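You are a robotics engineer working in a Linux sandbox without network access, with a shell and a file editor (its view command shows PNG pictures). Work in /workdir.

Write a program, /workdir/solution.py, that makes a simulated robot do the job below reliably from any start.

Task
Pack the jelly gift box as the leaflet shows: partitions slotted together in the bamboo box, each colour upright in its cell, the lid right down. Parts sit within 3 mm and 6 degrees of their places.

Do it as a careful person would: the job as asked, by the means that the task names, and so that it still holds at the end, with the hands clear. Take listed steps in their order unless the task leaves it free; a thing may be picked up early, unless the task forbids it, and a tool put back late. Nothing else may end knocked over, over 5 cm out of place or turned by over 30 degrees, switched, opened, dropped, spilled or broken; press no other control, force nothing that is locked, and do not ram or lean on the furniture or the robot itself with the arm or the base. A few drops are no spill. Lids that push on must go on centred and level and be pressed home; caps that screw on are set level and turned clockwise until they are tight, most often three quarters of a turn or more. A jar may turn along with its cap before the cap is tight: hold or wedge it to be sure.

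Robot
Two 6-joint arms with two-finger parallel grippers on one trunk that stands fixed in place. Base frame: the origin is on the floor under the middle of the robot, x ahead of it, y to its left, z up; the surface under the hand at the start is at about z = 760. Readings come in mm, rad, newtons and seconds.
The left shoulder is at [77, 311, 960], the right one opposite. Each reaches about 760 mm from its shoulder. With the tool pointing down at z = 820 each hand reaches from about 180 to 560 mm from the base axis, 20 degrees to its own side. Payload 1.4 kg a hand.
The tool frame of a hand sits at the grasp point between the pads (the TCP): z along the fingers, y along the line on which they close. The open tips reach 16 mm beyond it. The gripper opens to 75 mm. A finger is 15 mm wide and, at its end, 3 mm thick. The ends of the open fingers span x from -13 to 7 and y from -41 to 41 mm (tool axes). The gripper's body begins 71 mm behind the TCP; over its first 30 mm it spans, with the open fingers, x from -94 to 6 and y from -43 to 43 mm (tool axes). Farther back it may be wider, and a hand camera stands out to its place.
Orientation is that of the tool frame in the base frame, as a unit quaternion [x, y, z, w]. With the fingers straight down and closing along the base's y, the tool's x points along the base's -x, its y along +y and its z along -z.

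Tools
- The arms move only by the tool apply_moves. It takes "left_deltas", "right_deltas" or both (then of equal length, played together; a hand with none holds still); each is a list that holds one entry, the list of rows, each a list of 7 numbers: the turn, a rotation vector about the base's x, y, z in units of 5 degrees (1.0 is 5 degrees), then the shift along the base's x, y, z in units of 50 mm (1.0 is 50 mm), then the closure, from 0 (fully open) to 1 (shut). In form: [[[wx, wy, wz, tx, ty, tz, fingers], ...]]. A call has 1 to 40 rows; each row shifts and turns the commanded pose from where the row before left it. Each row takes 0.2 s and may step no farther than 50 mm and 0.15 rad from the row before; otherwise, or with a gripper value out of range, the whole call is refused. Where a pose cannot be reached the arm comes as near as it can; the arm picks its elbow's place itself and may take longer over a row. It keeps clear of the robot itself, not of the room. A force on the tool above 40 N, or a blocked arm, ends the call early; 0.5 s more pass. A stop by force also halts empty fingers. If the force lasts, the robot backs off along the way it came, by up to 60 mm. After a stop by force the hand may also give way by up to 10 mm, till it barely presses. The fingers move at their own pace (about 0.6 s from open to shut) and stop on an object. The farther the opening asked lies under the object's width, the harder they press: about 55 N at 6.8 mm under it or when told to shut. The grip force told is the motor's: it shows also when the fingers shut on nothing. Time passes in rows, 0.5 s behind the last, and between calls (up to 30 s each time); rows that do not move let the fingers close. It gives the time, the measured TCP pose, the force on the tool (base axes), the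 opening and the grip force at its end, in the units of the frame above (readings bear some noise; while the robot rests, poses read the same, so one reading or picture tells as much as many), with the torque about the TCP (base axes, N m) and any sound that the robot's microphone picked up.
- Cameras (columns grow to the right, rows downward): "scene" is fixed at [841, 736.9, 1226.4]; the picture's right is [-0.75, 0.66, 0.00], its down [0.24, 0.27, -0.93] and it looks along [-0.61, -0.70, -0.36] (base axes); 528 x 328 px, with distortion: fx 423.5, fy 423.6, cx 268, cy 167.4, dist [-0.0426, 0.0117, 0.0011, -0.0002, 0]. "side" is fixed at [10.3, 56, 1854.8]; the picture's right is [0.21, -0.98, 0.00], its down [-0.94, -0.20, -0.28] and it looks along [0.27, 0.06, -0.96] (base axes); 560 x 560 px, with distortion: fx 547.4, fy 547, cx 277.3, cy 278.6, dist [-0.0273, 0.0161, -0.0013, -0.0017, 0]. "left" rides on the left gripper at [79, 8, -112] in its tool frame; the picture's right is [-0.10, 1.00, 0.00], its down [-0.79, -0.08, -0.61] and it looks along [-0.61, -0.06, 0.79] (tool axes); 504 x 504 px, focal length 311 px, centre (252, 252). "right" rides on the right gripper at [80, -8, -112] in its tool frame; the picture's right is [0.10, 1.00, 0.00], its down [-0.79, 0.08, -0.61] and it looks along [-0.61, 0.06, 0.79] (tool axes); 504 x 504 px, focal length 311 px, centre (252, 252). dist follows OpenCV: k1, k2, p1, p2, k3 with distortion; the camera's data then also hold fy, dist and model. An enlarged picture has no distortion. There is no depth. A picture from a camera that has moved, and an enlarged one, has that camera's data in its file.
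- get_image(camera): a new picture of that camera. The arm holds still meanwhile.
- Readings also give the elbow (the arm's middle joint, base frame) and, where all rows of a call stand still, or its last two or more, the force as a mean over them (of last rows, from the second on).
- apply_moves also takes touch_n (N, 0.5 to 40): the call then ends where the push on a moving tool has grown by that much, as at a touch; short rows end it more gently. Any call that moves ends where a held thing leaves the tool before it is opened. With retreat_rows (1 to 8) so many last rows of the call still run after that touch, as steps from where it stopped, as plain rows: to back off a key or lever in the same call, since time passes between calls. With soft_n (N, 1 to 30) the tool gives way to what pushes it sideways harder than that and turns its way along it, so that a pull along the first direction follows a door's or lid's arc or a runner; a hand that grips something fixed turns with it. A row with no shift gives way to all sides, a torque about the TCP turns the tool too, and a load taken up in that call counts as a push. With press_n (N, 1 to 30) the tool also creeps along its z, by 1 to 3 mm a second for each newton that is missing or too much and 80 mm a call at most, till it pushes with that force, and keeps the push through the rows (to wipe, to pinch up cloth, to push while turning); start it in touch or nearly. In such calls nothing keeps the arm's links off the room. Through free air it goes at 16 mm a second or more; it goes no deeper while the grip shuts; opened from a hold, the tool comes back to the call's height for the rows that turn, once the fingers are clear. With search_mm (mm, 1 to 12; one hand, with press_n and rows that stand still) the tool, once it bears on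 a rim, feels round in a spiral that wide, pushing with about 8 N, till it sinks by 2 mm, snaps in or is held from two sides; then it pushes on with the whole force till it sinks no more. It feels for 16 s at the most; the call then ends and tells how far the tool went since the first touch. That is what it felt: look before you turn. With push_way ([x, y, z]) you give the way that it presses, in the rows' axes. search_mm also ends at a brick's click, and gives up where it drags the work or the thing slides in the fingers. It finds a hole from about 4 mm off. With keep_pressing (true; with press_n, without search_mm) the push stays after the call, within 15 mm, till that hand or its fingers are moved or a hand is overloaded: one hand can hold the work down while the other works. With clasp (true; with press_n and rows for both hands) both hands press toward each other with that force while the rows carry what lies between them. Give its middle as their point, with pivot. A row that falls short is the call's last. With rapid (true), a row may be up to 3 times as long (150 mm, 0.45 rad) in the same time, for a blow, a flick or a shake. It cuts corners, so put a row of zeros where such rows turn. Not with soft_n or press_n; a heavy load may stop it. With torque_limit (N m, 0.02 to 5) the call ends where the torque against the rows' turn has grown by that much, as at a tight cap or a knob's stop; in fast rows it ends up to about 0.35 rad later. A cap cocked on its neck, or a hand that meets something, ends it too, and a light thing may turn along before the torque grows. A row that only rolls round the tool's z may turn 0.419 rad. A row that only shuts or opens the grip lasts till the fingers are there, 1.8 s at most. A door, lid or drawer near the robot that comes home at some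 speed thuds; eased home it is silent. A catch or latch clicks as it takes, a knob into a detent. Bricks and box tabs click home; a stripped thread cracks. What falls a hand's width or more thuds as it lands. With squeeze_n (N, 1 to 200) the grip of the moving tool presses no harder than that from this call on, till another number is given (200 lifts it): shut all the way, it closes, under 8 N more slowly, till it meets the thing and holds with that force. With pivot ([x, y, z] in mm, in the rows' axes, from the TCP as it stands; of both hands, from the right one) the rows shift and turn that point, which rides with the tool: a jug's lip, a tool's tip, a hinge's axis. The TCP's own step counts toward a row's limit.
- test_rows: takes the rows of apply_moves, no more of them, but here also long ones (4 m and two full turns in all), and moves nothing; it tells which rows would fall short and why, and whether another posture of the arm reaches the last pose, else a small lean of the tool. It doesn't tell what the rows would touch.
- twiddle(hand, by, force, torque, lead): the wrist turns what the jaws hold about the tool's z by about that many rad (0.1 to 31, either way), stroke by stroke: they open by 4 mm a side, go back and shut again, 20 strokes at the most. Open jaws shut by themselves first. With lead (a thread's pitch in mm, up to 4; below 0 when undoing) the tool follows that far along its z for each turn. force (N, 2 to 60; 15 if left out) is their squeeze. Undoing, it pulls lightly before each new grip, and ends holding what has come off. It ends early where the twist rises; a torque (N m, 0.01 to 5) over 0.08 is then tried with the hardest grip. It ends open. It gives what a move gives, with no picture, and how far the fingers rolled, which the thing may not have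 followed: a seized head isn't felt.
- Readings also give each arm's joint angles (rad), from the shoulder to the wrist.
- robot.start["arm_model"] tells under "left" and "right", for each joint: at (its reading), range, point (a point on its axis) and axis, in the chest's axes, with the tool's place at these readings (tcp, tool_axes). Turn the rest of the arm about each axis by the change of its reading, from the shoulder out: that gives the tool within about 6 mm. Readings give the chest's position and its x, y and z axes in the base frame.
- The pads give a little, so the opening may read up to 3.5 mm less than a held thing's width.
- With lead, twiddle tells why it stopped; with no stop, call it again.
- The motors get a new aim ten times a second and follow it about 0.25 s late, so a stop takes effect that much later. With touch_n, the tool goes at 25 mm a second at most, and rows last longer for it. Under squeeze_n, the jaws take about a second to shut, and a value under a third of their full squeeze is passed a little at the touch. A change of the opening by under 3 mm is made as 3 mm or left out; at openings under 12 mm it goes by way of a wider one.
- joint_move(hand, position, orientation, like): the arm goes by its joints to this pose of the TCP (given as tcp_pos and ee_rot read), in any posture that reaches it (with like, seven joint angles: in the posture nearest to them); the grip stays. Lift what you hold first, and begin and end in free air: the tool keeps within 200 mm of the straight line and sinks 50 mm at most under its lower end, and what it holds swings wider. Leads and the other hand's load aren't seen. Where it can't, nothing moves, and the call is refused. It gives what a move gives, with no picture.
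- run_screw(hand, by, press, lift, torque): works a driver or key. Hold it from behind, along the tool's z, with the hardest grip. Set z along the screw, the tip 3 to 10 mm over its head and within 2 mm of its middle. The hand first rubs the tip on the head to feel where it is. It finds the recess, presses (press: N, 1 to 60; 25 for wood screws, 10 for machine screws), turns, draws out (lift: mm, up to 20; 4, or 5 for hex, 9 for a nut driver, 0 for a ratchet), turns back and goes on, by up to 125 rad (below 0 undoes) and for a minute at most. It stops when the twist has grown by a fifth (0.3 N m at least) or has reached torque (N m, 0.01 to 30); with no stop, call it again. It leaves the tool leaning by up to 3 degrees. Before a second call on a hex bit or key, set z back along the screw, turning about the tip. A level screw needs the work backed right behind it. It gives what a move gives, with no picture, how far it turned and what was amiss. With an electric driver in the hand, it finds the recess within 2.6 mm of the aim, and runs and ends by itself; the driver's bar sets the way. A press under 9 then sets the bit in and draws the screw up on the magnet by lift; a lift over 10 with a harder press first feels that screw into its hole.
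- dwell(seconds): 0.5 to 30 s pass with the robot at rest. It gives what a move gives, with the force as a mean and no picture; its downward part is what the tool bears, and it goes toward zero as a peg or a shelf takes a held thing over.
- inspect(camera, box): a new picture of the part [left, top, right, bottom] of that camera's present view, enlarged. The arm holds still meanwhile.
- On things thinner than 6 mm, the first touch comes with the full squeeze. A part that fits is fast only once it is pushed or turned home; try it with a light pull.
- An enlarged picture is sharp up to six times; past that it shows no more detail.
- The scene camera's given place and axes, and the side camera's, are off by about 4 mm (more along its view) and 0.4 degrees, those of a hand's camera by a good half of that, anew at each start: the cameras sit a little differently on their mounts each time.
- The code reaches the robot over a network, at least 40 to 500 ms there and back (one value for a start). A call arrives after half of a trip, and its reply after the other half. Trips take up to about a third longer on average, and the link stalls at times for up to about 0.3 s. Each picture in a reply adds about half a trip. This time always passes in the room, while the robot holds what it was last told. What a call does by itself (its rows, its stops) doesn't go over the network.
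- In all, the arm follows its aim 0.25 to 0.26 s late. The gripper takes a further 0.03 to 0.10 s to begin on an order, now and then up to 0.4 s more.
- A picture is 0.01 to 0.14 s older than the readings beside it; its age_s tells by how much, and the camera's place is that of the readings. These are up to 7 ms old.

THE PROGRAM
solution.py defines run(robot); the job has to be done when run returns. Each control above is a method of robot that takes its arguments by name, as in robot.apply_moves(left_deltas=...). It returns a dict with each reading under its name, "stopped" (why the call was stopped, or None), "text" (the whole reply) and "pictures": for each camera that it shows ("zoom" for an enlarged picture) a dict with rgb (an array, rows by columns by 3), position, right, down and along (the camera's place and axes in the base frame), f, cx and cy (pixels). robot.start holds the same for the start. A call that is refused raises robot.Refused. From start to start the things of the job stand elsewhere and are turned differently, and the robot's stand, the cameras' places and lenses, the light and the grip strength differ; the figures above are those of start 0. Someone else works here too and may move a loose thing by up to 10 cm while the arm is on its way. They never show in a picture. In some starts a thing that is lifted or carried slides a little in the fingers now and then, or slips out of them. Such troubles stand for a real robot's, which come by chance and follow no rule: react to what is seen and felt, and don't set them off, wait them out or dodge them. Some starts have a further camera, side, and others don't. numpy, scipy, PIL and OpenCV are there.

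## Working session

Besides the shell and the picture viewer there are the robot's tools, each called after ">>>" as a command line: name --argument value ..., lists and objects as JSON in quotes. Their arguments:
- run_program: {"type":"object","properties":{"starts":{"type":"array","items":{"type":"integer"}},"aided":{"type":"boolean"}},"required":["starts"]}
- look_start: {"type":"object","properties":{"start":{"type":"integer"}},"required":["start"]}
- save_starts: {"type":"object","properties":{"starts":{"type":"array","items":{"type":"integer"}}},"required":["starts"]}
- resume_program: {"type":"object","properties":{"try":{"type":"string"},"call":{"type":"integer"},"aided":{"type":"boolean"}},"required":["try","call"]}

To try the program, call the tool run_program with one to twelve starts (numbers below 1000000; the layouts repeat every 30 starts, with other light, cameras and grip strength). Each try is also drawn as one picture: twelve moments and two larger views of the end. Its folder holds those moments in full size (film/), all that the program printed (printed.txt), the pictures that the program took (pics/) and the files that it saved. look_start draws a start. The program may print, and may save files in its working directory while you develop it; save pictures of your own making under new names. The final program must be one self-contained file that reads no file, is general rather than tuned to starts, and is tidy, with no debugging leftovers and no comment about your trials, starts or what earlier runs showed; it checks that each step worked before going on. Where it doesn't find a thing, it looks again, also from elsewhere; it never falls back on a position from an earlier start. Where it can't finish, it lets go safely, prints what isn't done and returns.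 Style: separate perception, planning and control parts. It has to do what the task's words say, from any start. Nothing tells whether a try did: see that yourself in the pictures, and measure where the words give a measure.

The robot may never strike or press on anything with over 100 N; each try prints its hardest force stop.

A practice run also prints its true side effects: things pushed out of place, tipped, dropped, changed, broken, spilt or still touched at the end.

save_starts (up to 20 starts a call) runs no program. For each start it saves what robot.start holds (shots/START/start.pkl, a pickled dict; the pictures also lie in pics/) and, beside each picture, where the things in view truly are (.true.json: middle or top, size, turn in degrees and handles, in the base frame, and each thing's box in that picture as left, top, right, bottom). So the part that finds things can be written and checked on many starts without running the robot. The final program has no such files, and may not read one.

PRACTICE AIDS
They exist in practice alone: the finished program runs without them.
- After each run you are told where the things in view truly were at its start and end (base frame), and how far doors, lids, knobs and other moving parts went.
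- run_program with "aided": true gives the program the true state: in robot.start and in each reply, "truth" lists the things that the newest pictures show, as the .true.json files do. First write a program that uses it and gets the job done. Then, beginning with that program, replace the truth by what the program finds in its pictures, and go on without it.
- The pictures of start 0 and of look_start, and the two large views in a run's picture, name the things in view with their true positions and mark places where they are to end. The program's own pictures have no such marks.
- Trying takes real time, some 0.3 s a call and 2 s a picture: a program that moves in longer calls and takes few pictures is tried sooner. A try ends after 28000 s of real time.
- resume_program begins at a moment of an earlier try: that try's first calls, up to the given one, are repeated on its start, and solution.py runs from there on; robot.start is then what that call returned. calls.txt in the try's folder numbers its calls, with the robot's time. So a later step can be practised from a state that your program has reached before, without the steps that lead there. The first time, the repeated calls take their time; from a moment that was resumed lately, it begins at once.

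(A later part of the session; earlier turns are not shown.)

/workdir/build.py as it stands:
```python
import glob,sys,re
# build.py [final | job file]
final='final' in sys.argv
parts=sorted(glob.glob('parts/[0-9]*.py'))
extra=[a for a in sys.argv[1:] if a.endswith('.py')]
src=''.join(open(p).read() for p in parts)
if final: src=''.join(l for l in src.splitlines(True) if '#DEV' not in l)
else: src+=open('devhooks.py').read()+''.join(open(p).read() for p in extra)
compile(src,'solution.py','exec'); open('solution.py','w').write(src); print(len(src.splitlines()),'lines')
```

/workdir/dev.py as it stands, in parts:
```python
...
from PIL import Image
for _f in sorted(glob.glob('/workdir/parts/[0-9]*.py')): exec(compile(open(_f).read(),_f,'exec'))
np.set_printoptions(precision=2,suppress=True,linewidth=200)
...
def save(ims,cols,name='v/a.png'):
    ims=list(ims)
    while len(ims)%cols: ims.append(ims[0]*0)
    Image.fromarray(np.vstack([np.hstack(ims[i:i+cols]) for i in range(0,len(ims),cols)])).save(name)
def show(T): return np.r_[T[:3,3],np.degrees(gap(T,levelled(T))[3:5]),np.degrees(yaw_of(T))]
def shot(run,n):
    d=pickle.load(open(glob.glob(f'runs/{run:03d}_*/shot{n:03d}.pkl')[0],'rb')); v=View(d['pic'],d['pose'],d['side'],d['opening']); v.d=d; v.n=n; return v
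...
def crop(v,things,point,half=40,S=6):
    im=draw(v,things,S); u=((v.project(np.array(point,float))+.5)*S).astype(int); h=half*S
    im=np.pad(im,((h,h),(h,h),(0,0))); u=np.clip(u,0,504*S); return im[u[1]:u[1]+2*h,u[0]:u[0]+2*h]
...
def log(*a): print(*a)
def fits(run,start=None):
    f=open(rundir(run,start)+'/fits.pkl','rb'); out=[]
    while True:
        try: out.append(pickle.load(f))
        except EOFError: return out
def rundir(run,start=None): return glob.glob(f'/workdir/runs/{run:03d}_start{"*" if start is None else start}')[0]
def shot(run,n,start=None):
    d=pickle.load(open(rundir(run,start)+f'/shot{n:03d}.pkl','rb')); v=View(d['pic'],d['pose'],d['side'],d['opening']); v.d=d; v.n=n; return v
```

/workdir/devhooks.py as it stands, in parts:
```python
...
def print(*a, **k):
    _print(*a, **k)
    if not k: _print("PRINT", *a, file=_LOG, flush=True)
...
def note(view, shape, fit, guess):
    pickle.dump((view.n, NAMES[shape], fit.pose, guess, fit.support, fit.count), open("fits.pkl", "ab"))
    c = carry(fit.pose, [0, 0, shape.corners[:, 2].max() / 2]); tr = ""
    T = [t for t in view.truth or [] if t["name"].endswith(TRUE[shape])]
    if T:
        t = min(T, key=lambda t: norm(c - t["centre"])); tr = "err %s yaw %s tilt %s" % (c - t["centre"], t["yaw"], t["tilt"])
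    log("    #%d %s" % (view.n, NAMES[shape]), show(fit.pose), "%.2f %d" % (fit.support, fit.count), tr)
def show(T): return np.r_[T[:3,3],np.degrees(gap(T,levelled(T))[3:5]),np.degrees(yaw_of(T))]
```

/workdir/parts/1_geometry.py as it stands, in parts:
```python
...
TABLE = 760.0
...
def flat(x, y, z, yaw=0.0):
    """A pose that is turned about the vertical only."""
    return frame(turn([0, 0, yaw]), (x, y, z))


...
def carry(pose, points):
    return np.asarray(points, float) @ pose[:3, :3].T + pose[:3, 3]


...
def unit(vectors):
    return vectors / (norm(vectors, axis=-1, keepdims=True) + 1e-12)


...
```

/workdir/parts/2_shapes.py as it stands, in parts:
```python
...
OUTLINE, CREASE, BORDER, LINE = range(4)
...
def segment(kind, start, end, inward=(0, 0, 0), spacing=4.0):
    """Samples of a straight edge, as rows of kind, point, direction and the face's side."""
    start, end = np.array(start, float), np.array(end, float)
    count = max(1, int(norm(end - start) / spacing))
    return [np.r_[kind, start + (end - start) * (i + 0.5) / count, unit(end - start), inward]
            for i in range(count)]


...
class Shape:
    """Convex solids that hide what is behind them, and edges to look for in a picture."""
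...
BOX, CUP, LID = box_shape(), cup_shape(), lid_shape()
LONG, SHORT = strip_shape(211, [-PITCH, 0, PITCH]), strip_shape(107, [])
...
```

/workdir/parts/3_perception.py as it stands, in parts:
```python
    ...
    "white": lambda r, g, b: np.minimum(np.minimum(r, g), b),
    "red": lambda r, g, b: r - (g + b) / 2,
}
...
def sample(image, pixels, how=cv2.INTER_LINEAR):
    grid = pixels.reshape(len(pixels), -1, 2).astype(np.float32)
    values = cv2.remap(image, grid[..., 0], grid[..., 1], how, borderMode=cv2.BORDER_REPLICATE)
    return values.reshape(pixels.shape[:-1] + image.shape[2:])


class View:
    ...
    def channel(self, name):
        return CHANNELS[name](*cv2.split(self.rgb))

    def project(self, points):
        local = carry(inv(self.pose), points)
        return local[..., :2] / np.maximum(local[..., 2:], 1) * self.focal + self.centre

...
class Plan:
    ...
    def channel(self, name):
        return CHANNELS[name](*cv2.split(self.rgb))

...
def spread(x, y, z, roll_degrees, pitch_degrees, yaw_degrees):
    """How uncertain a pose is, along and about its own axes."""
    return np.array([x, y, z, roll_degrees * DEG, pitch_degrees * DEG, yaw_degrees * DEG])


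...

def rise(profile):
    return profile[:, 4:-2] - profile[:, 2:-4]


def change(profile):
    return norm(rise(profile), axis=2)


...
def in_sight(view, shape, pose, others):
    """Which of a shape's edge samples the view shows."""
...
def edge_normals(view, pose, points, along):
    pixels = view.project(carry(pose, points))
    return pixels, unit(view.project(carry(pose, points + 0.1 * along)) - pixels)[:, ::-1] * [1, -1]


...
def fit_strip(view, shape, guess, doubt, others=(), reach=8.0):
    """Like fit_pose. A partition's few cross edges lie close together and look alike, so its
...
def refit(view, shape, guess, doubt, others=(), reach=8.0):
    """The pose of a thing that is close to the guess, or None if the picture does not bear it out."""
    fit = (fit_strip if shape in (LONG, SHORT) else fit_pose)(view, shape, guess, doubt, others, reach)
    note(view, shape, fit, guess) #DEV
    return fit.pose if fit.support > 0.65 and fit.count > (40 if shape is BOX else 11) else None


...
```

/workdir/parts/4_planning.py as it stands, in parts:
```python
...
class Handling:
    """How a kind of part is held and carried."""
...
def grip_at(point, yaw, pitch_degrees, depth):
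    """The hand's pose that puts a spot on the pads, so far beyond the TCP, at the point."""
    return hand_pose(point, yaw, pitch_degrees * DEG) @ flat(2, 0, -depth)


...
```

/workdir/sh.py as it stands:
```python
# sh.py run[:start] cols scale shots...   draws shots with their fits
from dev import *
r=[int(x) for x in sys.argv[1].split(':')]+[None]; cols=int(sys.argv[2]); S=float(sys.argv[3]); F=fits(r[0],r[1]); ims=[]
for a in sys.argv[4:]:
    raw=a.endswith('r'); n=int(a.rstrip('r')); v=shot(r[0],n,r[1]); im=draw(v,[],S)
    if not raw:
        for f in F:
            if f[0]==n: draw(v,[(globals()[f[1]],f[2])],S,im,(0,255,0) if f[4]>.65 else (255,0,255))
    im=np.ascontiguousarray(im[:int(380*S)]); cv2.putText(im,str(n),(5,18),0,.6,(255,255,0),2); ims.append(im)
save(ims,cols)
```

```bash
cd /workdir; tail -n +14 runs/015_start9/log.txt | cut -c1-150
```

```text
calibrated 6 6 [447.4 -45.1 760.1   0.    0.  -90.2] 0.73
===== long partition 0
    #13 LONG [ 373.5 -319.6  765.6    0.    -0.   -89.5] 0.85 143 err [-4.5  0.4 -0.4] yaw -90.0 tilt 0
    #13 LONG [ 373.7 -182.1  767.    -0.    -0.   -90.8] 0.45 71 err [ -4.3 137.9   1. ] yaw -90.0 tilt 0
    #13 LONG [ 456.3 -174.   765.3    0.    -0.    -0.4] 0.50 56 err [ 78.3 146.   -0.7] yaw -90.0 tilt 0
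    #13 LONG [ 439.7 -174.7  767.     0.    -0.    -0.3] 0.50 60 err [ 61.7 145.3   1. ] yaw -90.0 tilt 0
    #13 LONG [ 484.1 -172.6  767.1   -0.     0.    -0.3] 0.59 56 err [106.1 147.4   1.1] yaw -90.0 tilt 0
    #13 LONG [ 375.6 -160.3  765.1    0.    -0.   -91.6] 0.38 55 err [ -2.4 159.7  -0.9] yaw -90.0 tilt 0
    #13 LONG [ 339.6 -289.1  765.3   -0.    -0.   -89.7] 0.39 64 err [-38.4  30.9  -0.7] yaw -90.0 tilt 0
    #13 LONG [ 339.6 -314.3  765.7    0.     0.   -89.6] 0.33 55 err [-38.4   5.7  -0.3] yaw -90.0 tilt 0
    #13 LONG [ 420.7 -173.8  765.2    0.     0.    -0.2] 0.54 79 err [ 42.7 146.2  -0.8] yaw -90.0 tilt 0
    #13 LONG [ 305.7 -299.4  765.4   -0.    -0.   -89.7] 0.36 59 err [-72.4  20.6  -0.6] yaw -90.0 tilt 0
    #13 LONG [ 339.7 -370.8  767.     0.    -0.   -89.6] 0.34 57 err [-38.3 -50.8   1. ] yaw -90.0 tilt 0
    #13 LONG [ 306.  -352.9  765.2    0.    -0.   -89.7] 0.36 59 err [-72.  -32.9  -0.8] yaw -90.0 tilt 0
    #13 LONG [ 305.9 -338.2  765.5    0.    -0.   -89.7] 0.36 59 err [-72.1 -18.2  -0.5] yaw -90.0 tilt 0
    #13 LONG [ 305.8 -319.7  765.7    0.    -0.   -89.6] 0.36 60 err [-72.2   0.3  -0.3] yaw -90.0 tilt 0
    #13 LONG [ 305.4 -268.   765.9    0.    -0.   -89.7] 0.43 72 err [-72.6  52.   -0.1] yaw -90.0 tilt 0
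    #13 LONG [ 390.2 -173.7  765.3    0.    -0.    -0.2] 0.40 64 err [ 12.2 146.3  -0.7] yaw -90.0 tilt 0
    #14 LONG [ 373.7 -318.4  765.9   -0.    -0.   -89.7] 0.92 125 err [-4.3  1.6 -0.1] yaw -90.0 tilt 0
stroke 2.7 [ 2.5 -1.   0.8 -2.9 -6.2  2.4]
stroke 1.4 [ 1.3  0.2  1.7  1.1 -2.2 -0.6]
at grip [ 0.9 -0.3 -0.7]
gripped 2.0 [ 0.1 -0.2 -0.8]
    #15 LONG [ 375.3 -318.3  797.    -0.1   -0.3  -89.4] 0.87 41 err [-3.8  1.8  0. ] yaw -90.0 tilt 1
held [-24.   -0.4  27.2  -0.   -8.1  -0.2]
    #16 LONG [448.6 -45.4 844.3  -2.5   0.7  90. ] 0.91 43 err [-4.2  3.1  0.2] yaw 90.0 tilt 2
held [-24.1  -0.3  27.3  -0.   -8.1  -0.1]
    #16 BOX [446.8 -45.  759.6   0.1  -0.  -90. ] 1.00 145 err [-4.2  3.   0.1] yaw -90.0 tilt 0
line up 14.7 [-0.2 -1.9 79.7  0.7  2.6  0. ]
stroke 2.0 [-1.6  0.8 -0.6 -1.1 -1.4 -2.2]
stroke 1.0 [-0.7  0.1  0.9 -1.2 -1.5  2.1]
stroke 1.1 [-0.5  0.7 -1.3  1.7 -4.1 -3.8]
stroke 1.1 [ 0.  -1.  -0.4 -1.3  1.4  3.7]
    #17 LONG [447.3 -45.1 796.5  -2.1  -0.2  89.6] 0.91 43 err [-4.7  3.3  0.5] yaw 89.0 tilt 2
held [-24.1  -0.3  27.3  -0.   -8.   -0.1]
    #17 BOX [446.6 -45.  759.7   0.   -0.1 -90.1] 1.00 133 err [-4.4  3.   0.2] yaw -90.0 tilt 0
line up 1.6 [-0.1 -0.7 31.8 -0.1  2.2 -0.2]
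stroke 0.6 [ 0.3  0.2 -1.   1.9  3.   2.5]
    #18 LONG [446.9 -46.1 797.3  -2.5  -0.3  89.7] 0.91 43 err [-4.2  3.3  0.3] yaw 89.0 tilt 2
held [-24.1  -0.3  27.4  -0.   -8.   -0.1]
    #18 BOX [446.7 -44.9 759.7   0.   -0.1 -90.1] 1.00 134 err [-4.3  3.1  0.2] yaw -90.0 tilt 0
line up 0.6 [-1.2 -0.2 32.6 -0.2  2.5 -0.2]
lowered [ 0.3 -0.4 -1.   3.5 -1.   2.2] [2.5 1.1 2. ]
lowered [-0.   2.  -0.1  9.4 -9.1 -1. ] [-5.5 -5.8  0. ]
lowered [ 0.5  0.9 -0.1  6.6 -3.   1.5] [ 4.4  4.4 -0.6]
lowered [ -0.3   0.4  -4.2   2.6 -10.1  -1.9] [1.6 1.7 4.3]
    #20 BOX [448.2 -43.8 759.4  -0.1  -0.  -90.2] 1.00 193 err [-2.8  2.2 -0.1] yaw -90.0 tilt 0
    #20 LONG [448.3 -43.3 765.2  -0.5   0.1 -90.3] 0.90 147 err [-3.7  2.8  0.2] yaw 90.0 tilt 0
seated 0.7 1.5 [-0.4  0.1  0.8 -0.1 -0.4 -0.1]
===== short partition 0
    #21 SHORT [ 340.1 -318.9  765.4    0.    -0.   -89.6] 0.89 59 err [-3.9  1.1 -0.6] yaw -90.0 tilt 0
    #21 SHORT [ 306.  -319.1  766.1   -0.    -0.   -89.6] 0.92 61 err [-4.   0.9  0.1] yaw -90.0 tilt 0
    #21 SHORT [ 433.4 -170.7  767.5    0.     0.    -2. ] 0.54 38 err [ 89.4 149.3   1.5] yaw -90.0 tilt 0
    #21 SHORT [ 272.2 -319.3  765.8    0.     0.   -89.6] 0.85 56 err [-3.8  0.7 -0.2] yaw -90.0 tilt 0
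    #21 SHORT [ 452.5 -170.9  766.7    0.     0.    -2.8] 0.55 39 err [108.5 149.1   0.7] yaw -90.0 tilt 0
    #21 SHORT [ 414.4 -171.6  767.     0.     0.    -0.3] 0.48 34 err [ 70.4 148.4   1. ] yaw -90.0 tilt 0
    #21 SHORT [ 371.9 -118.1  766.7   -0.    -0.   -89.6] 0.55 35 err [ 27.9 201.9   0.7] yaw -90.0 tilt 0
    #21 SHORT [ 372.7 -145.7  765.3    0.    -0.   -89.8] 0.45 32 err [ 28.7 174.3  -0.7] yaw -90.0 tilt 0
    #21 SHORT [ 382.2 -170.   765.     0.    -0.    -1.4] 0.52 37 err [ 38.2 150.   -1. ] yaw -90.0 tilt 0
    #21 SHORT [ 468.3 -170.5  765.     0.     0.    -3.3] 0.49 35 err [124.3 149.5  -1. ] yaw -90.0 tilt 0
    #22 SHORT [ 339.6 -318.7  765.9    0.    -0.   -89.7] 1.00 68 err [-4.5  1.3 -0.1] yaw -90.0 tilt 0
stroke 0.8 [ 0.6 -0.5  0.9 -3.1 -0.8  1.2]
at grip [-0.7 -0.4 -1. ]
gripped 2.0 [-0.2 -0.3 -0.9]
    #23 SHORT [ 342.7 -318.7  798.6   -0.    -0.3  -89.9] 0.84 16 err [-4.3  2.3  0.6] yaw -90.0 tilt 1
held [-24.1  -0.3  27.3   0.   -8.    0.1]
    #24 SHORT [447.2   6.7 843.8   0.1   5.   -0.2] 0.74 14 err [-4.8  3.7  0.8] yaw 0.0 tilt 4
held [-24.1  -0.3  27.3   0.   -8.    0.1]
    #24 BOX [446.9 -42.4 759.7   0.    0.2 -90. ] 1.00 193 err [-4.1  3.6  0.2] yaw -90.0 tilt 0
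line up 14.7 [ 0.1 -2.8 79.   0.   4.8 -0.2]
stroke 1.9 [-1.8 -0.6  0.  -3.9 -0.5  1.9]
stroke 0.4 [-0.2  0.2  0.9 -0.   3.7  0. ]
    #25 SHORT [446.4   9.  795.3  -0.1   4.6  -0.1] 0.79 15 err [-4.8  3.1  1.3] yaw 0.0 tilt 4
held [-24.3  -0.3  27.4   0.   -7.9   0.1]
    #25 BOX [447.3 -42.6 760.    0.   -0.  -90. ] 1.00 141 err [-3.7  3.4  0.5] yaw -90.0 tilt 0
line up 0.7 [-0.9 -0.4 30.3 -0.1  4.7 -0.1]
lowered [-0.7 -0.4 -1.   1.3 -2.3  1. ] [-0.7 -0.9  2.2]
lowered [ 2.   0.4 -0.4  5.5 -6.4 -1.2] [-7.2 -4.3 -0.5]
lowered [  1.4   0.2   0.8   2.7 -13.9   1.8] [ 6.2  4.9 -0.1]
lowered [ 1.5  0.1 -4.5  0.5 -6.  -0.2] [4.8 3.4 4.2]
    #27 BOX [448.1 -41.5 760.    0.1  -0.1 -90.2] 1.00 115 err [-3.9  4.5  0.5] yaw -91.0 tilt 0
    #27 SHORT [448.4  10.5 764.9   0.4  -0.9  -0.2] 0.94 62 err [-3.8  4.4 -0.1] yaw 0.0 tilt 0
seated 0.3 0.9 [ 0.1 -0.1 -0.1  0.4 -0.8  0. ]
===== short partition 0
    #28 SHORT [ 306.3 -320.   765.9   -0.    -0.   -89.6] 0.89 59 err [-3.7  0.  -0.1] yaw -90.0 tilt 0
    #28 SHORT [ 433.3 -170.4  767.3    0.    -0.    -0.5] 0.55 39 err [ -18.7 -176.4    2.3] yaw 0.0 tilt 0
    #28 SHORT [ 272.4 -320.   765.8   -0.    -0.   -89.7] 0.85 56 err [-3.6 -0.  -0.2] yaw -90.0 tilt 0
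    #28 SHORT [ 414.5 -170.9  767.     0.     0.    -3.1] 0.51 36 err [ -37.5 -176.9    2. ] yaw 0.0 tilt 0
    #28 SHORT [ 447.  -170.1  764.7   -0.    -0.  -178.2] 0.48 34 err [  -5.  -176.1   -0.3] yaw 0.0 tilt 0
    #28 SHORT [ 372.7 -120.8  766.3   -0.    -0.   -90.1] 0.56 40 err [ -79.3 -126.8    1.3] yaw 0.0 tilt 0
    #28 SHORT [ 373.1 -147.   765.4    0.    -0.   -90. ] 0.46 33 err [ -78.9 -153.     0.4] yaw 0.0 tilt 0
    #28 SHORT [ 382.4 -171.   765.1    0.    -0.    -1.6] 0.55 39 err [ 72.3 149.   -0.9] yaw -90.0 tilt 0
    #28 SHORT [ 473.  -170.3  766.3   -0.     0.  -176.5] 0.50 34 err [  21.  -176.3    1.3] yaw 0.0 tilt 0
    #29 SHORT [ 305.9 -318.1  765.7   -0.     0.   -89.5] 0.97 66 err [-4.1  1.9 -0.3] yaw -90.0 tilt 0
stroke 1.1 [ 1.  -0.5  0.1 -3.2 -4.3 -2.7]
at grip [ 0.8 -0.3  1.3]
gripped 2.2 [ 0.9 -0.5  2.1]
    #30 SHORT [ 309.2 -316.6  799.4   -0.2   -0.5  -89.7] 0.53 10 err [-3.9  4.4 -0.6] yaw -90.0 tilt 1
PRINT Trying again: the short partition is not seen in the hand
===== short partition 1
    #31 SHORT [449.1 -41.5 842.5   0.4   4.6  -0.4] 0.44 8 err [-4.   3.4 -0.5] yaw -1.0 tilt 4
PRINT Trying again: the short partition is not seen in the hand
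===== short partition 2
    #32 SHORT [449.  -40.2 843.3   0.5   4.8   0. ] 0.56 10 err [-4.1  2.7  0.3] yaw 0.0 tilt 4
PRINT Trying again: the short partition is not seen in the hand
===== short partition 3
    #33 SHORT [447.1 -41.7 841.    0.2   5.3   0.1] 0.50 9 err [-3.8  2.2 -0. ] yaw 0.0 tilt 5
PRINT Trying again: the short partition is not seen in the hand
===== short partition 4
    #34 SHORT [446.1 -41.5 841.2   0.2   5.2   0.2] 0.56 10 err [-3.9  2.5  0.1] yaw 0.0 tilt 4
PRINT Trying again: the short partition is not seen in the hand
===== short partition 5
    #35 SHORT [446.4 -40.3 841.4   0.1   4.9  -0. ] 0.50 9 err [-4.7  2.7 -0.7] yaw 0.0 tilt 4
PRINT Trying again: the short partition is not seen in the hand
PRINT Stopped: the short partition could not be packed
```

```bash
cd /workdir && python - <<'E'
from dev import *
for n in range(36):
    v=shot(15,n); print(n,v.d['time'],[(t['centre'],t['yaw']) for t in v.d['truth'] if t['name']=='clear lid'])
E
python sh.py 15 4 1 14 15 18 20 22 23 25 27 29 30 31 30r
```

```text
0 None [([483.0, -320.0, 799.0], -90.0)]
1 None [([483.0, -320.0, 799.0], -90.0)]
2 None [([483.0, -320.0, 799.0], -90.0)]
3 None [([483.0, -320.0, 799.0], -90.0)]
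4 None [([483.0, -320.0, 799.0], -90.0)]
5 None [([483.0, -320.0, 799.0], -90.0)]
6 None [([483.0, -320.0, 799.0], -90.0)]
7 None [([483.0, -320.0, 799.0], -90.0)]
8 None [([483.0, -320.0, 799.0], -90.0)]
9 None [([483.0, -320.0, 799.0], -90.0)]
10 None [([483.0, -320.0, 799.0], -90.0)]
11 None [([483.0, -320.0, 799.0], -90.0)]
12 None [([483.0, -320.0, 799.0], -90.0)]
13 None [([483.0, -320.0, 799.0], -90.0)]
14 None [([458.0, -304.0, 799.0], -90.0)]
15 None [([461.0, -304.0, 799.0], -91.0)]
16 None [([461.0, -304.0, 799.0], -91.0)]
17 None [([461.0, -304.0, 799.0], -91.0)]
18 None [([461.0, -304.0, 799.0], -91.0)]
19 None [([461.0, -304.0, 799.0], -91.0)]
20 None [([461.0, -304.0, 799.0], -91.0)]
21 None [([461.0, -304.0, 799.0], -91.0)]
22 None [([461.0, -304.0, 799.0], -91.0)]
23 None [([462.0, -304.0, 799.0], -91.0)]
24 None [([462.0, -304.0, 799.0], -91.0)]
25 None [([462.0, -304.0, 799.0], -91.0)]
26 None [([462.0, -304.0, 799.0], -91.0)]
27 None [([462.0, -304.0, 799.0], -91.0)]
28 None [([462.0, -304.0, 799.0], -91.0)]
29 None [([462.0, -304.0, 799.0], -91.0)]
30 None [([461.0, -304.0, 799.0], -91.0)]
31 None [([461.0, -304.0, 799.0], -91.0)]
32 None [([461.0, -304.0, 799.0], -91.0)]
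33 None [([461.0, -304.0, 799.0], -91.0)]
34 None [([461.0, -304.0, 799.0], -91.0)]
35 None [([461.0, -304.0, 799.0], -91.0)]
```

View /workdir/v/a.png

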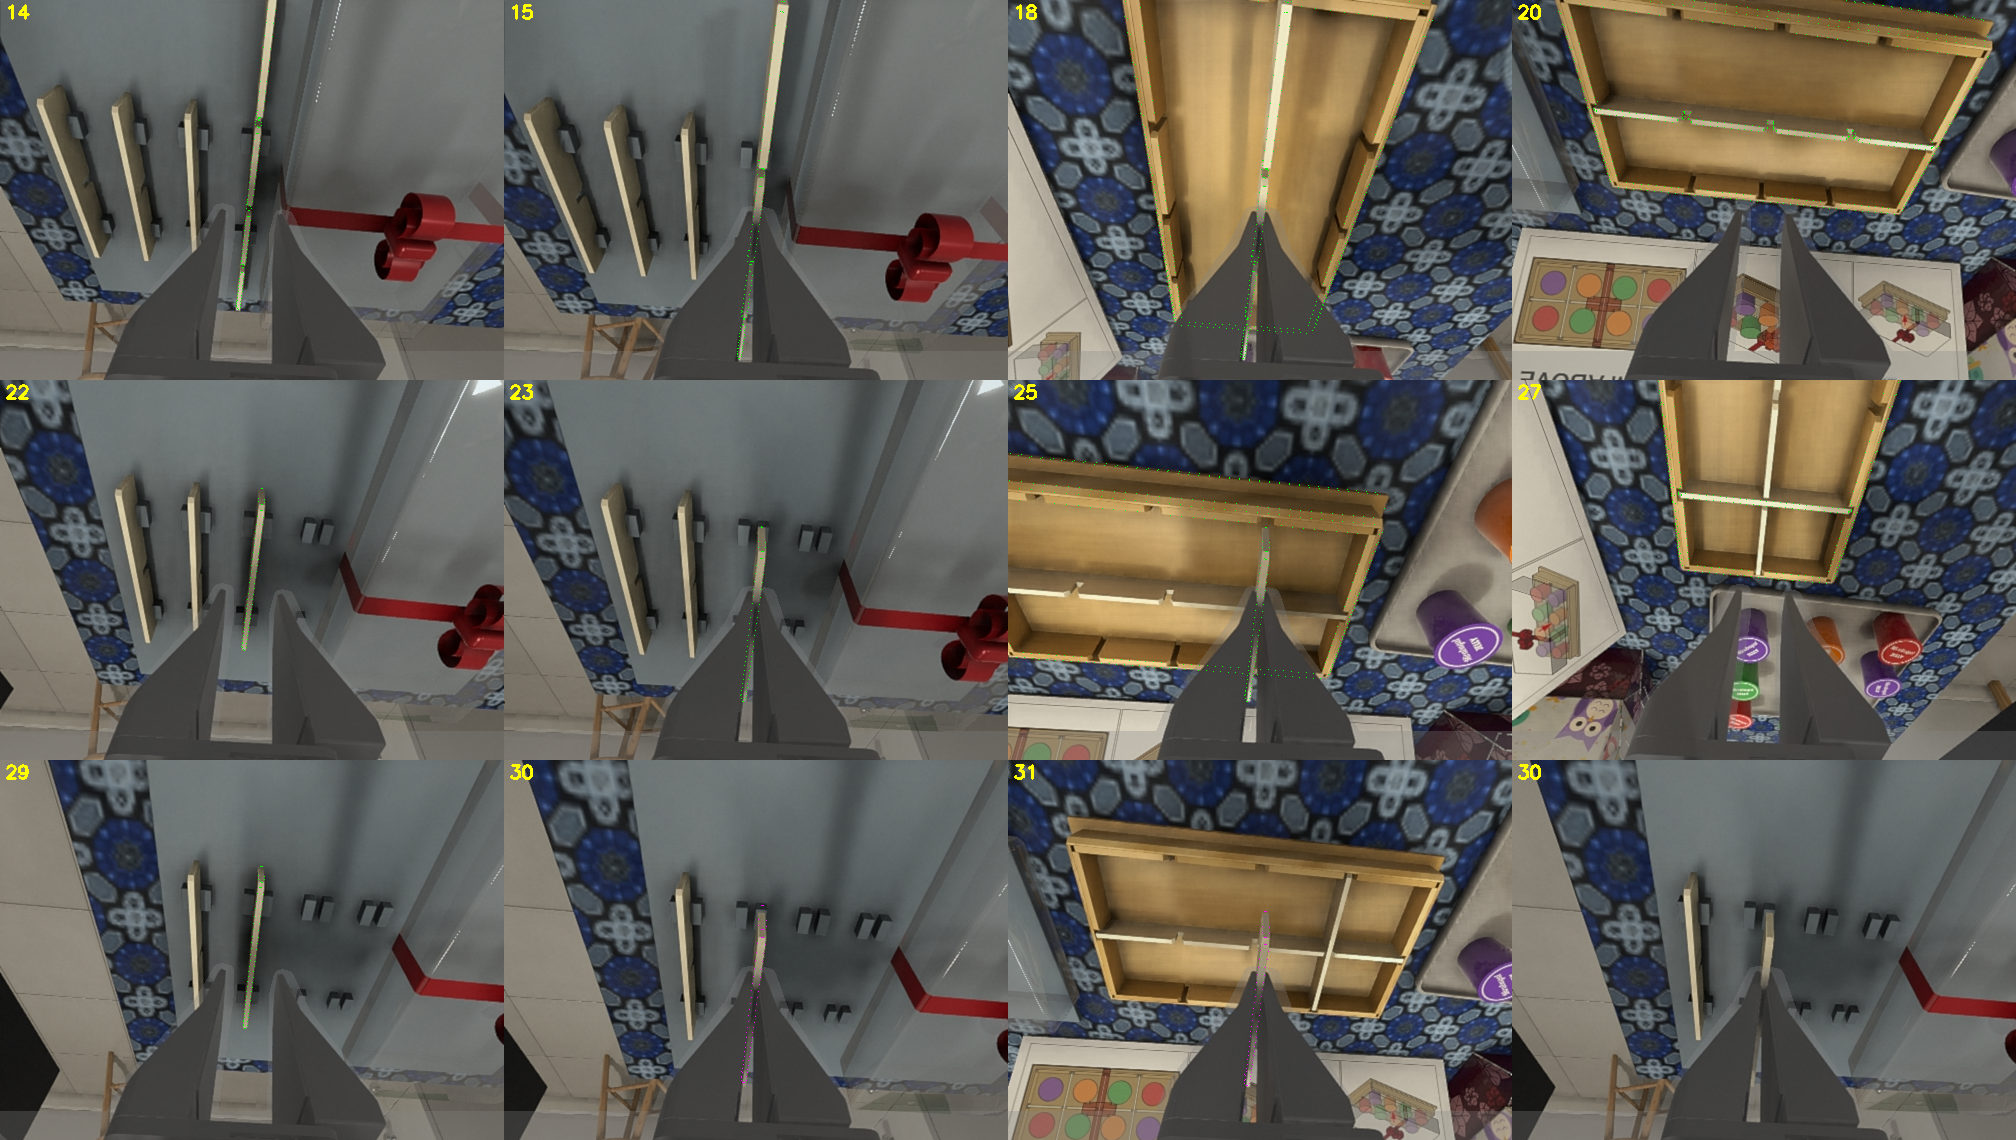

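```bash
cd /workdir && python - <<'E'
from dev import *
for r in (11,12,13,14):
    try:
        print(r,set(str([(t['centre'],t['yaw']) for t in shot(r,n).d['truth'] if t['name']=='clear lid']) for n in range(len(glob.glob(rundir(r)+'/shot*.pkl')))))
    except Exception as e: print(r,e)
F=fits(15); ims=[]
for n in (23,25,30,31):
    v=shot(15,n); f=[f for f in F if f[0]==n and f[1]=='SHORT'][0]
    p=carry(f[2],[-45,0,18])
    ims.append(np.vstack([crop(v,[],p,45,5),crop(v,[(SHORT,f[2])],p,45,5)]))
save(ims,4)
E
```

```text
11 {'[([483.0, -320.0, 799.0], -90.0)]'}
12 set()
13 set()
14 set()
```

View /workdir/v/a.png

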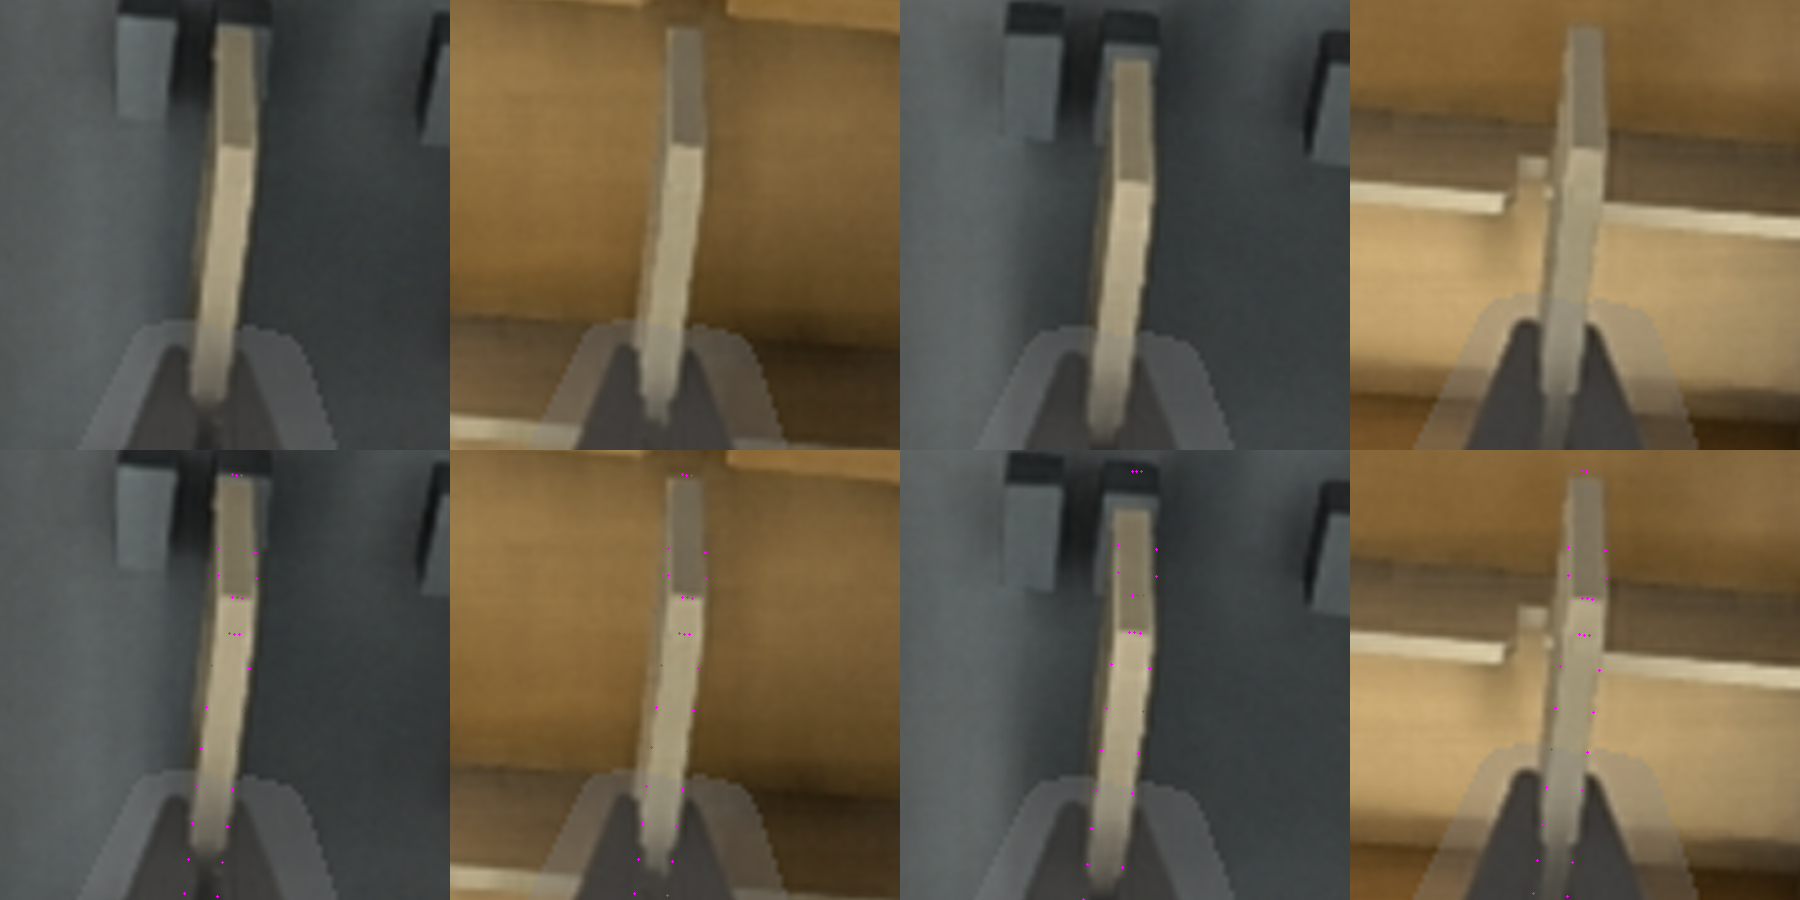

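```bash
cd /workdir && cat > ed.py <<'E'
def sub(f,a,b,n=1):
    f='/workdir/parts/'+{1:'1_geometry',2:'2_shapes',3:'3_perception',4:'4_planning',5:'5_control',6:'6_job'}[f]+'.py' if isinstance(f,int) else f
    s=open(f).read(); assert s.count(a)>=1,(f,a); assert n==0 or s.count(a)==1,('many',a); open(f,'w').write(s.replace(a,b))
E
python - <<'E'
from ed import sub
sub(2,'''            for x in (a, b):
                edges += segment(CREASE, (x, 1.5 * side, low), (x, 1.5 * side, top - 3))
        for x, z in profile:
            edges += segment(CREASE, (x, -0.6, z), (x, 0.6, z), spacing=0.39)
    return Shape(solids, edges, face="bright")''','''        for (x, z), inward in ((profile[1], (1, 0, 1)), (profile[4], (-1, 0, 1))):
            edges += segment(BORDER, (x, -0.6, z), (x, 0.6, z), inward, 0.39)
    for x in (-half, half):
        edges += segment(BORDER, (x, -0.6, 0), (x, 0.6, 0), (0, 0, 1), 0.59)
    return Shape(solids, edges, face="white")''')
sub(3,'''def edge_normals(view, pose, points, along):
    pixels = view.project(carry(pose, points))
    return pixels, unit(view.project(carry(pose, points + 0.1 * along)) - pixels)[:, ::-1] * [1, -1]
''','''def edge_normals(view, pose, points, along, inward):
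    """Where edge samples lie in the picture, and the directions across them, toward their faces."""
    pixels = view.project(carry(pose, points))
    normals = unit(view.project(carry(pose, points + 0.1 * along)) - pixels)[:, ::-1] * [1, -1]
    normals[(normals * (view.project(carry(pose, points + 0.1 * inward)) - pixels)).sum(1) < 0] *= -1
    return pixels, normals
''')
sub(3,'''    pixels, normals = edge_normals(view, pose, points, along)
    normals[(normals * (view.project(carry(pose, points + 0.1 * inward)) - pixels)).sum(1) < 0] *= -1
''','''    pixels, normals = edge_normals(view, pose, points, along, inward)
''')
sub(3,'''    cross = in_sight(view, shape, pose, others) & (shape.kind == CREASE)
    if cross.any():
        shifts = np.arange(-3 * doubt[0], 3 * doubt[0], 0.1)
        scores = []
        for shift in shifts:
            pixels, normals = edge_normals(view, pose @ flat(shift, 0, 0), shape.points[cross], shape.along[cross])
            sides = sample(view.rgb, pixels[:, None] + np.array([-0.7, 0.7])[:, None] * normals[:, None])
            scores.append(np.sqrt(norm(sides[:, 0] - sides[:, 1], axis=1) + 4).sum() - (shift / doubt[0]) ** 2)
''','''    cross = in_sight(view, shape, pose, others) & (shape.along[:, 1] > 0.5) & (shape.points[:, 2] > 0)
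    if cross.any():
        image, shifts, scores = view.channel(shape.face), np.arange(-3 * doubt[0], 3 * doubt[0], 0.1), []
        for shift in shifts:
            pixels, normals = edge_normals(view, pose @ flat(shift, 0, 0),
                                           shape.points[cross], shape.along[cross], shape.inward[cross])
            sides = sample(image, pixels[:, None] + np.array([-0.7, 0.7])[:, None] * normals[:, None])
            scores.append(np.sqrt(np.maximum(sides[:, 1] - sides[:, 0], 0) + 4).sum() - (shift / doubt[0]) ** 2)
''')
sub(4,'''STRIP_HANDLING = Handling(24, 20, 200, (1.2, 4.5), TABLE + 82,
                          [grip_at((x, 0, 17), 0, pitch, 10) for pitch in (8, 14, 20, 26) for x in (-20, -32)])''','''STRIP_HANDLING = Handling(15, 15, 200, (1.2, 4.5), TABLE + 82,
                          [grip_at((x, 0, 17), 0, pitch, 10) for x in (18, -18) for pitch in (5, 12, 19, 26)])''')
E
python - <<'E'
from dev import *
for n,name,pose,guess,s,c in fits(15):
    if name in('LONG','SHORT') and (s>.57 or n>=30):
        v=shot(15,n); sh=globals()[name]; inhand=v.d['opening']<5
        d=spread(1.5,1.5,1,.5,.5,.7) if inhand else spread(0.3, 0.3, 3, 1, 2, 0.2) if n in (20,27) else spread(3,3,2,.3,.3,1.5)
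        f=fit_strip(v,sh,guess,d,(),8)
        print(n,name,show(f.pose),'%.2f %d'%(f.support,f.count),'| was %.2f'%s,show(inv(pose)@f.pose))
E
```

```text
13 LONG [ 373.51 -319.51  765.64   -0.     -0.    -89.54] 0.94 102 | was 0.85 [-0.1  -0.03  0.06 -0.   -0.01  0.  ]
13 LONG [ 480.35 -174.29  765.82    0.      0.01   -0.32] 0.47 28 | was 0.59 [-3.73 -1.72 -1.33  0.01 -0.02  0.01]
14 LONG [ 373.69 -318.35  765.87    0.01   -0.01  -89.69] 0.97 91 | was 0.92 [-0.03 -0.02  0.01 -0.01  0.02 -0.01]
15 LONG [ 375.21 -318.15  796.98   -0.16   -0.26  -89.45] 1.00 32 | was 0.87 [-0.12 -0.06 -0.04 -0.03 -0.02 -0.03]
16 LONG [448.61 -45.46 844.25  -2.43   0.69  89.98] 1.00 32 | was 0.91 [-0.09  0.01 -0.01  0.01 -0.03 -0.  ]
17 LONG [447.31 -45.23 796.46  -2.12  -0.23  89.62] 1.00 32 | was 0.91 [-0.09  0.   -0.01  0.   -0.02 -0.  ]
18 LONG [446.85 -46.24 797.27  -2.47  -0.31  89.7 ] 1.00 32 | was 0.91 [-0.1   0.01 -0.03  0.   -0.02  0.  ]
20 LONG [448.2  -43.64 765.5   -0.1   -0.13 -90.15] 0.88 95 | was 0.90 [ 0.31 -0.06  0.32  0.23  0.38  0.16]
21 SHORT [ 340.07 -318.89  765.55    0.     -0.    -89.59] 1.00 56 | was 0.89 [-0.   -0.04  0.1  -0.   -0.    0.  ]
21 SHORT [ 306.04 -319.16  766.02   -0.     -0.    -89.61] 1.00 56 | was 0.92 [ 0.04  0.01 -0.05 -0.    0.   -0.01]
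21 SHORT [ 272.17 -319.28  765.82    0.      0.    -89.64] 1.00 56 | was 0.85 [-0.   -0.   -0.01 -0.    0.    0.  ]
22 SHORT [ 339.56 -318.73  765.74    0.     -0.01  -89.74] 0.96 53 | was 1.00 [ 0.03  0.   -0.13 -0.    0.   -0.01]
23 SHORT [ 342.73 -318.67  798.63   -0.02   -0.31  -89.91] 1.00 11 | was 0.84 [-0.02  0.   -0.01 -0.01  0.01  0.01]
24 SHORT [447.23   6.69 843.81   0.1    4.97  -0.18] 0.64 7 | was 0.74 [-0.01 -0.01 -0.    0.01  0.01 -0.01]
25 SHORT [446.23   9.05 795.34  -0.07   4.69  -0.13] 1.00 11 | was 0.79 [-0.12 -0.    0.03 -0.    0.05  0.02]
27 SHORT [448.38  10.5  764.85   0.36  -0.96  -0.22] 1.00 56 | was 0.94 [-0.02  0.01 -0.1  -0.08 -0.03 -0.  ]
28 SHORT [ 306.23 -320.    766.17   -0.     -0.    -89.63] 0.95 53 | was 0.89 [ 0.04 -0.05  0.22 -0.    0.    0.02]
28 SHORT [ 272.42 -320.04  765.76   -0.     -0.    -89.72] 1.00 56 | was 0.85 [-0.01 -0.01  0.   -0.    0.    0.01]
29 SHORT [ 305.93 -317.97  765.89   -0.02   -0.    -89.52] 0.96 53 | was 0.97 [-0.11  0.    0.23  0.01 -0.01 -0.04]
30 SHORT [ 309.16 -319.11  800.04    0.04   -0.51  -89.7 ] 0.80 8 | was 0.53 [ 2.49 -0.03  0.66  0.02  0.26 -0.04]
31 SHORT [449.08 -41.52 842.5    0.4    4.57  -0.4 ] 0.50 5 | was 0.44 [-0.01  0.02  0.    0.02  0.01 -0.03]
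32 SHORT [449.   -40.12 843.3    0.56   4.82   0.01] 0.50 5 | was 0.56 [-0.02  0.03 -0.01  0.02  0.   -0.03]
33 SHORT [447.14 -41.74 841.02   0.22   5.26   0.13] 0.60 6 | was 0.50 [-0.01 -0.01 -0.    0.    0.    0.  ]
34 SHORT [446.05 -41.48 841.2    0.18   5.17   0.21] 0.60 6 | was 0.56 [-0.01 -0.01  0.01  0.    0.01  0.  ]
35 SHORT [446.34 -40.27 841.38   0.12   4.93  -0.01] 0.60 6 | was 0.50 [-0.01 -0.    0.01  0.01  0.01 -0.01]
```

```bash
cd /workdir && python - <<'E'
from ed import sub
sub(2,'''    for x in (-half, half):
        edges += segment(BORDER, (x, -0.6, 0), (x, 0.6, 0), (0, 0, 1), 0.59)
    return Shape(solids, edges, face="white")''','''    for x in (-half, half):
        edges += segment(BORDER, (x, -0.6, 0), (x, 0.6, 0), (0, 0, 1), 0.59)
    return Shape(solids, edges, face="pale")''')
sub(3,'''    "red": lambda''','''    "pale": lambda r, g, b: np.dstack([b, 1.2 * b - 0.7 * r]),      # against grey, and against wood
    "red": lambda''')
sub(3,'''def rise(profile):
    return profile[:, 4:-2] - profile[:, 2:-4]


def change(profile):
    return norm(rise(profile), axis=2)
''','''def rise(profile):
    return np.atleast_3d(profile[:, 4:-2] - profile[:, 2:-4]).max(2)


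def change(profile):
    return norm(profile[:, 4:-2] - profile[:, 2:-4], axis=2)
''')
sub(3,'''scores.append(np.sqrt(np.maximum(sides[:, 1] - sides[:, 0], 0) + 4).sum() - (shift / doubt[0]) ** 2)''','''contrast = (sides[:, 1] - sides[:, 0]).max(1).clip(0)
            scores.append(np.sqrt(contrast + 4).sum() - (shift / doubt[0]) ** 2)''')
sub(3,'fit.count > (40 if shape is BOX else 11)','fit.count > (40 if shape is BOX else 6)')
sub('devhooks.py','''    log("    #%d''','''    if fit.support > .6 or sys._getframe(2).f_code.co_name != "spot": log("    #%d''')
E
python - <<'E'
from dev import *
for n,name,pose,guess,s,c in fits(15):
    if name in('LONG','SHORT') and (s>.53 or n>=30):
        v=shot(15,n); sh=globals()[name]; inhand=v.d['opening']<5
        d=spread(1.5,1.5,1,.5,.5,.7) if inhand else spread(0.3, 0.3, 3, 1, 2, 0.2) if n in (20,27) else spread(3,3,2,.3,.3,1.5)
        f=fit_strip(v,sh,guess,d,(),8)
        print(n,name,'%.2f %d'%(f.support,f.count),'| was %.2f'%s,show(inv(pose)@f.pose).round(1))
E
python build.py
```

```text
13 LONG 0.94 102 | was 0.85 [-0.1 -0.   0.  -0.  -0.   0. ]
13 LONG 0.47 28 | was 0.59 [-3.7 -1.7 -1.3  0.  -0.   0. ]
13 LONG 0.43 40 | was 0.54 [-4.7 -0.1  0.4  0.  -0.  -0. ]
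14 LONG 0.97 91 | was 0.92 [-0. -0.  0. -0.  0. -0.]
15 LONG 1.00 32 | was 0.87 [-0.1 -0.1 -0.  -0.  -0.  -0. ]
16 LONG 1.00 32 | was 0.91 [-0.1  0.  -0.   0.  -0.  -0. ]
17 LONG 1.00 32 | was 0.91 [-0.1  0.  -0.   0.  -0.  -0. ]
18 LONG 1.00 32 | was 0.91 [-0.1  0.  -0.   0.  -0.   0. ]
20 LONG 0.88 95 | was 0.90 [ 0.3 -0.1  0.3  0.2  0.4  0.2]
21 SHORT 1.00 56 | was 0.89 [-0.  -0.   0.1 -0.  -0.   0. ]
21 SHORT 1.00 56 | was 0.92 [ 0.   0.  -0.1 -0.   0.  -0. ]
21 SHORT 0.47 27 | was 0.54 [-6.3 -0.3 -1.9  0.  -0.   1.8]
21 SHORT 1.00 56 | was 0.85 [-0. -0. -0. -0.  0.  0.]
21 SHORT 0.52 30 | was 0.55 [-3.3  0.4 -0.8 -0.  -0.  -0. ]
21 SHORT 0.43 25 | was 0.55 [ 4.5  0.5 -0.9 -0.   0.  -0.1]
22 SHORT 0.96 53 | was 1.00 [ 0.   0.  -0.1 -0.   0.  -0. ]
23 SHORT 1.00 11 | was 0.84 [-0.  0. -0. -0.  0.  0.]
24 SHORT 0.82 9 | was 0.74 [ 0. -0. -0.  0.  0. -0.]
25 SHORT 1.00 11 | was 0.79 [-0.1 -0.   0.  -0.   0.1  0. ]
27 SHORT 1.00 56 | was 0.94 [-0.   0.  -0.1 -0.1 -0.  -0. ]
28 SHORT 0.95 53 | was 0.89 [ 0.  -0.1  0.2 -0.   0.   0. ]
28 SHORT 0.40 23 | was 0.55 [-6.9  0.4 -1.9 -0.   0.  -1.1]
28 SHORT 1.00 56 | was 0.85 [-0. -0. -0. -0.  0.  0.]
28 SHORT 0.45 26 | was 0.56 [ 8.6  0.7 -1.4 -0.   0.1  0.3]
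28 SHORT 0.33 19 | was 0.55 [ 6.   1.7  1.2 -0.   0.1 -2.1]
29 SHORT 0.96 53 | was 0.97 [-0.1  0.   0.2  0.  -0.  -0. ]
30 SHORT 0.80 8 | was 0.53 [ 2.5 -0.   0.7  0.   0.3 -0. ]
31 SHORT 0.50 5 | was 0.44 [-0.  0.  0.  0.  0. -0.]
32 SHORT 0.50 5 | was 0.56 [-0.  0. -0.  0.  0. -0.]
33 SHORT 0.60 6 | was 0.50 [-0. -0. -0.  0. -0.  0.]
34 SHORT 0.70 7 | was 0.56 [-0. -0.  0.  0.  0.  0.]
35 SHORT 0.60 6 | was 0.50 [-0. -0.  0.  0.  0. -0.]
1203 lines
```

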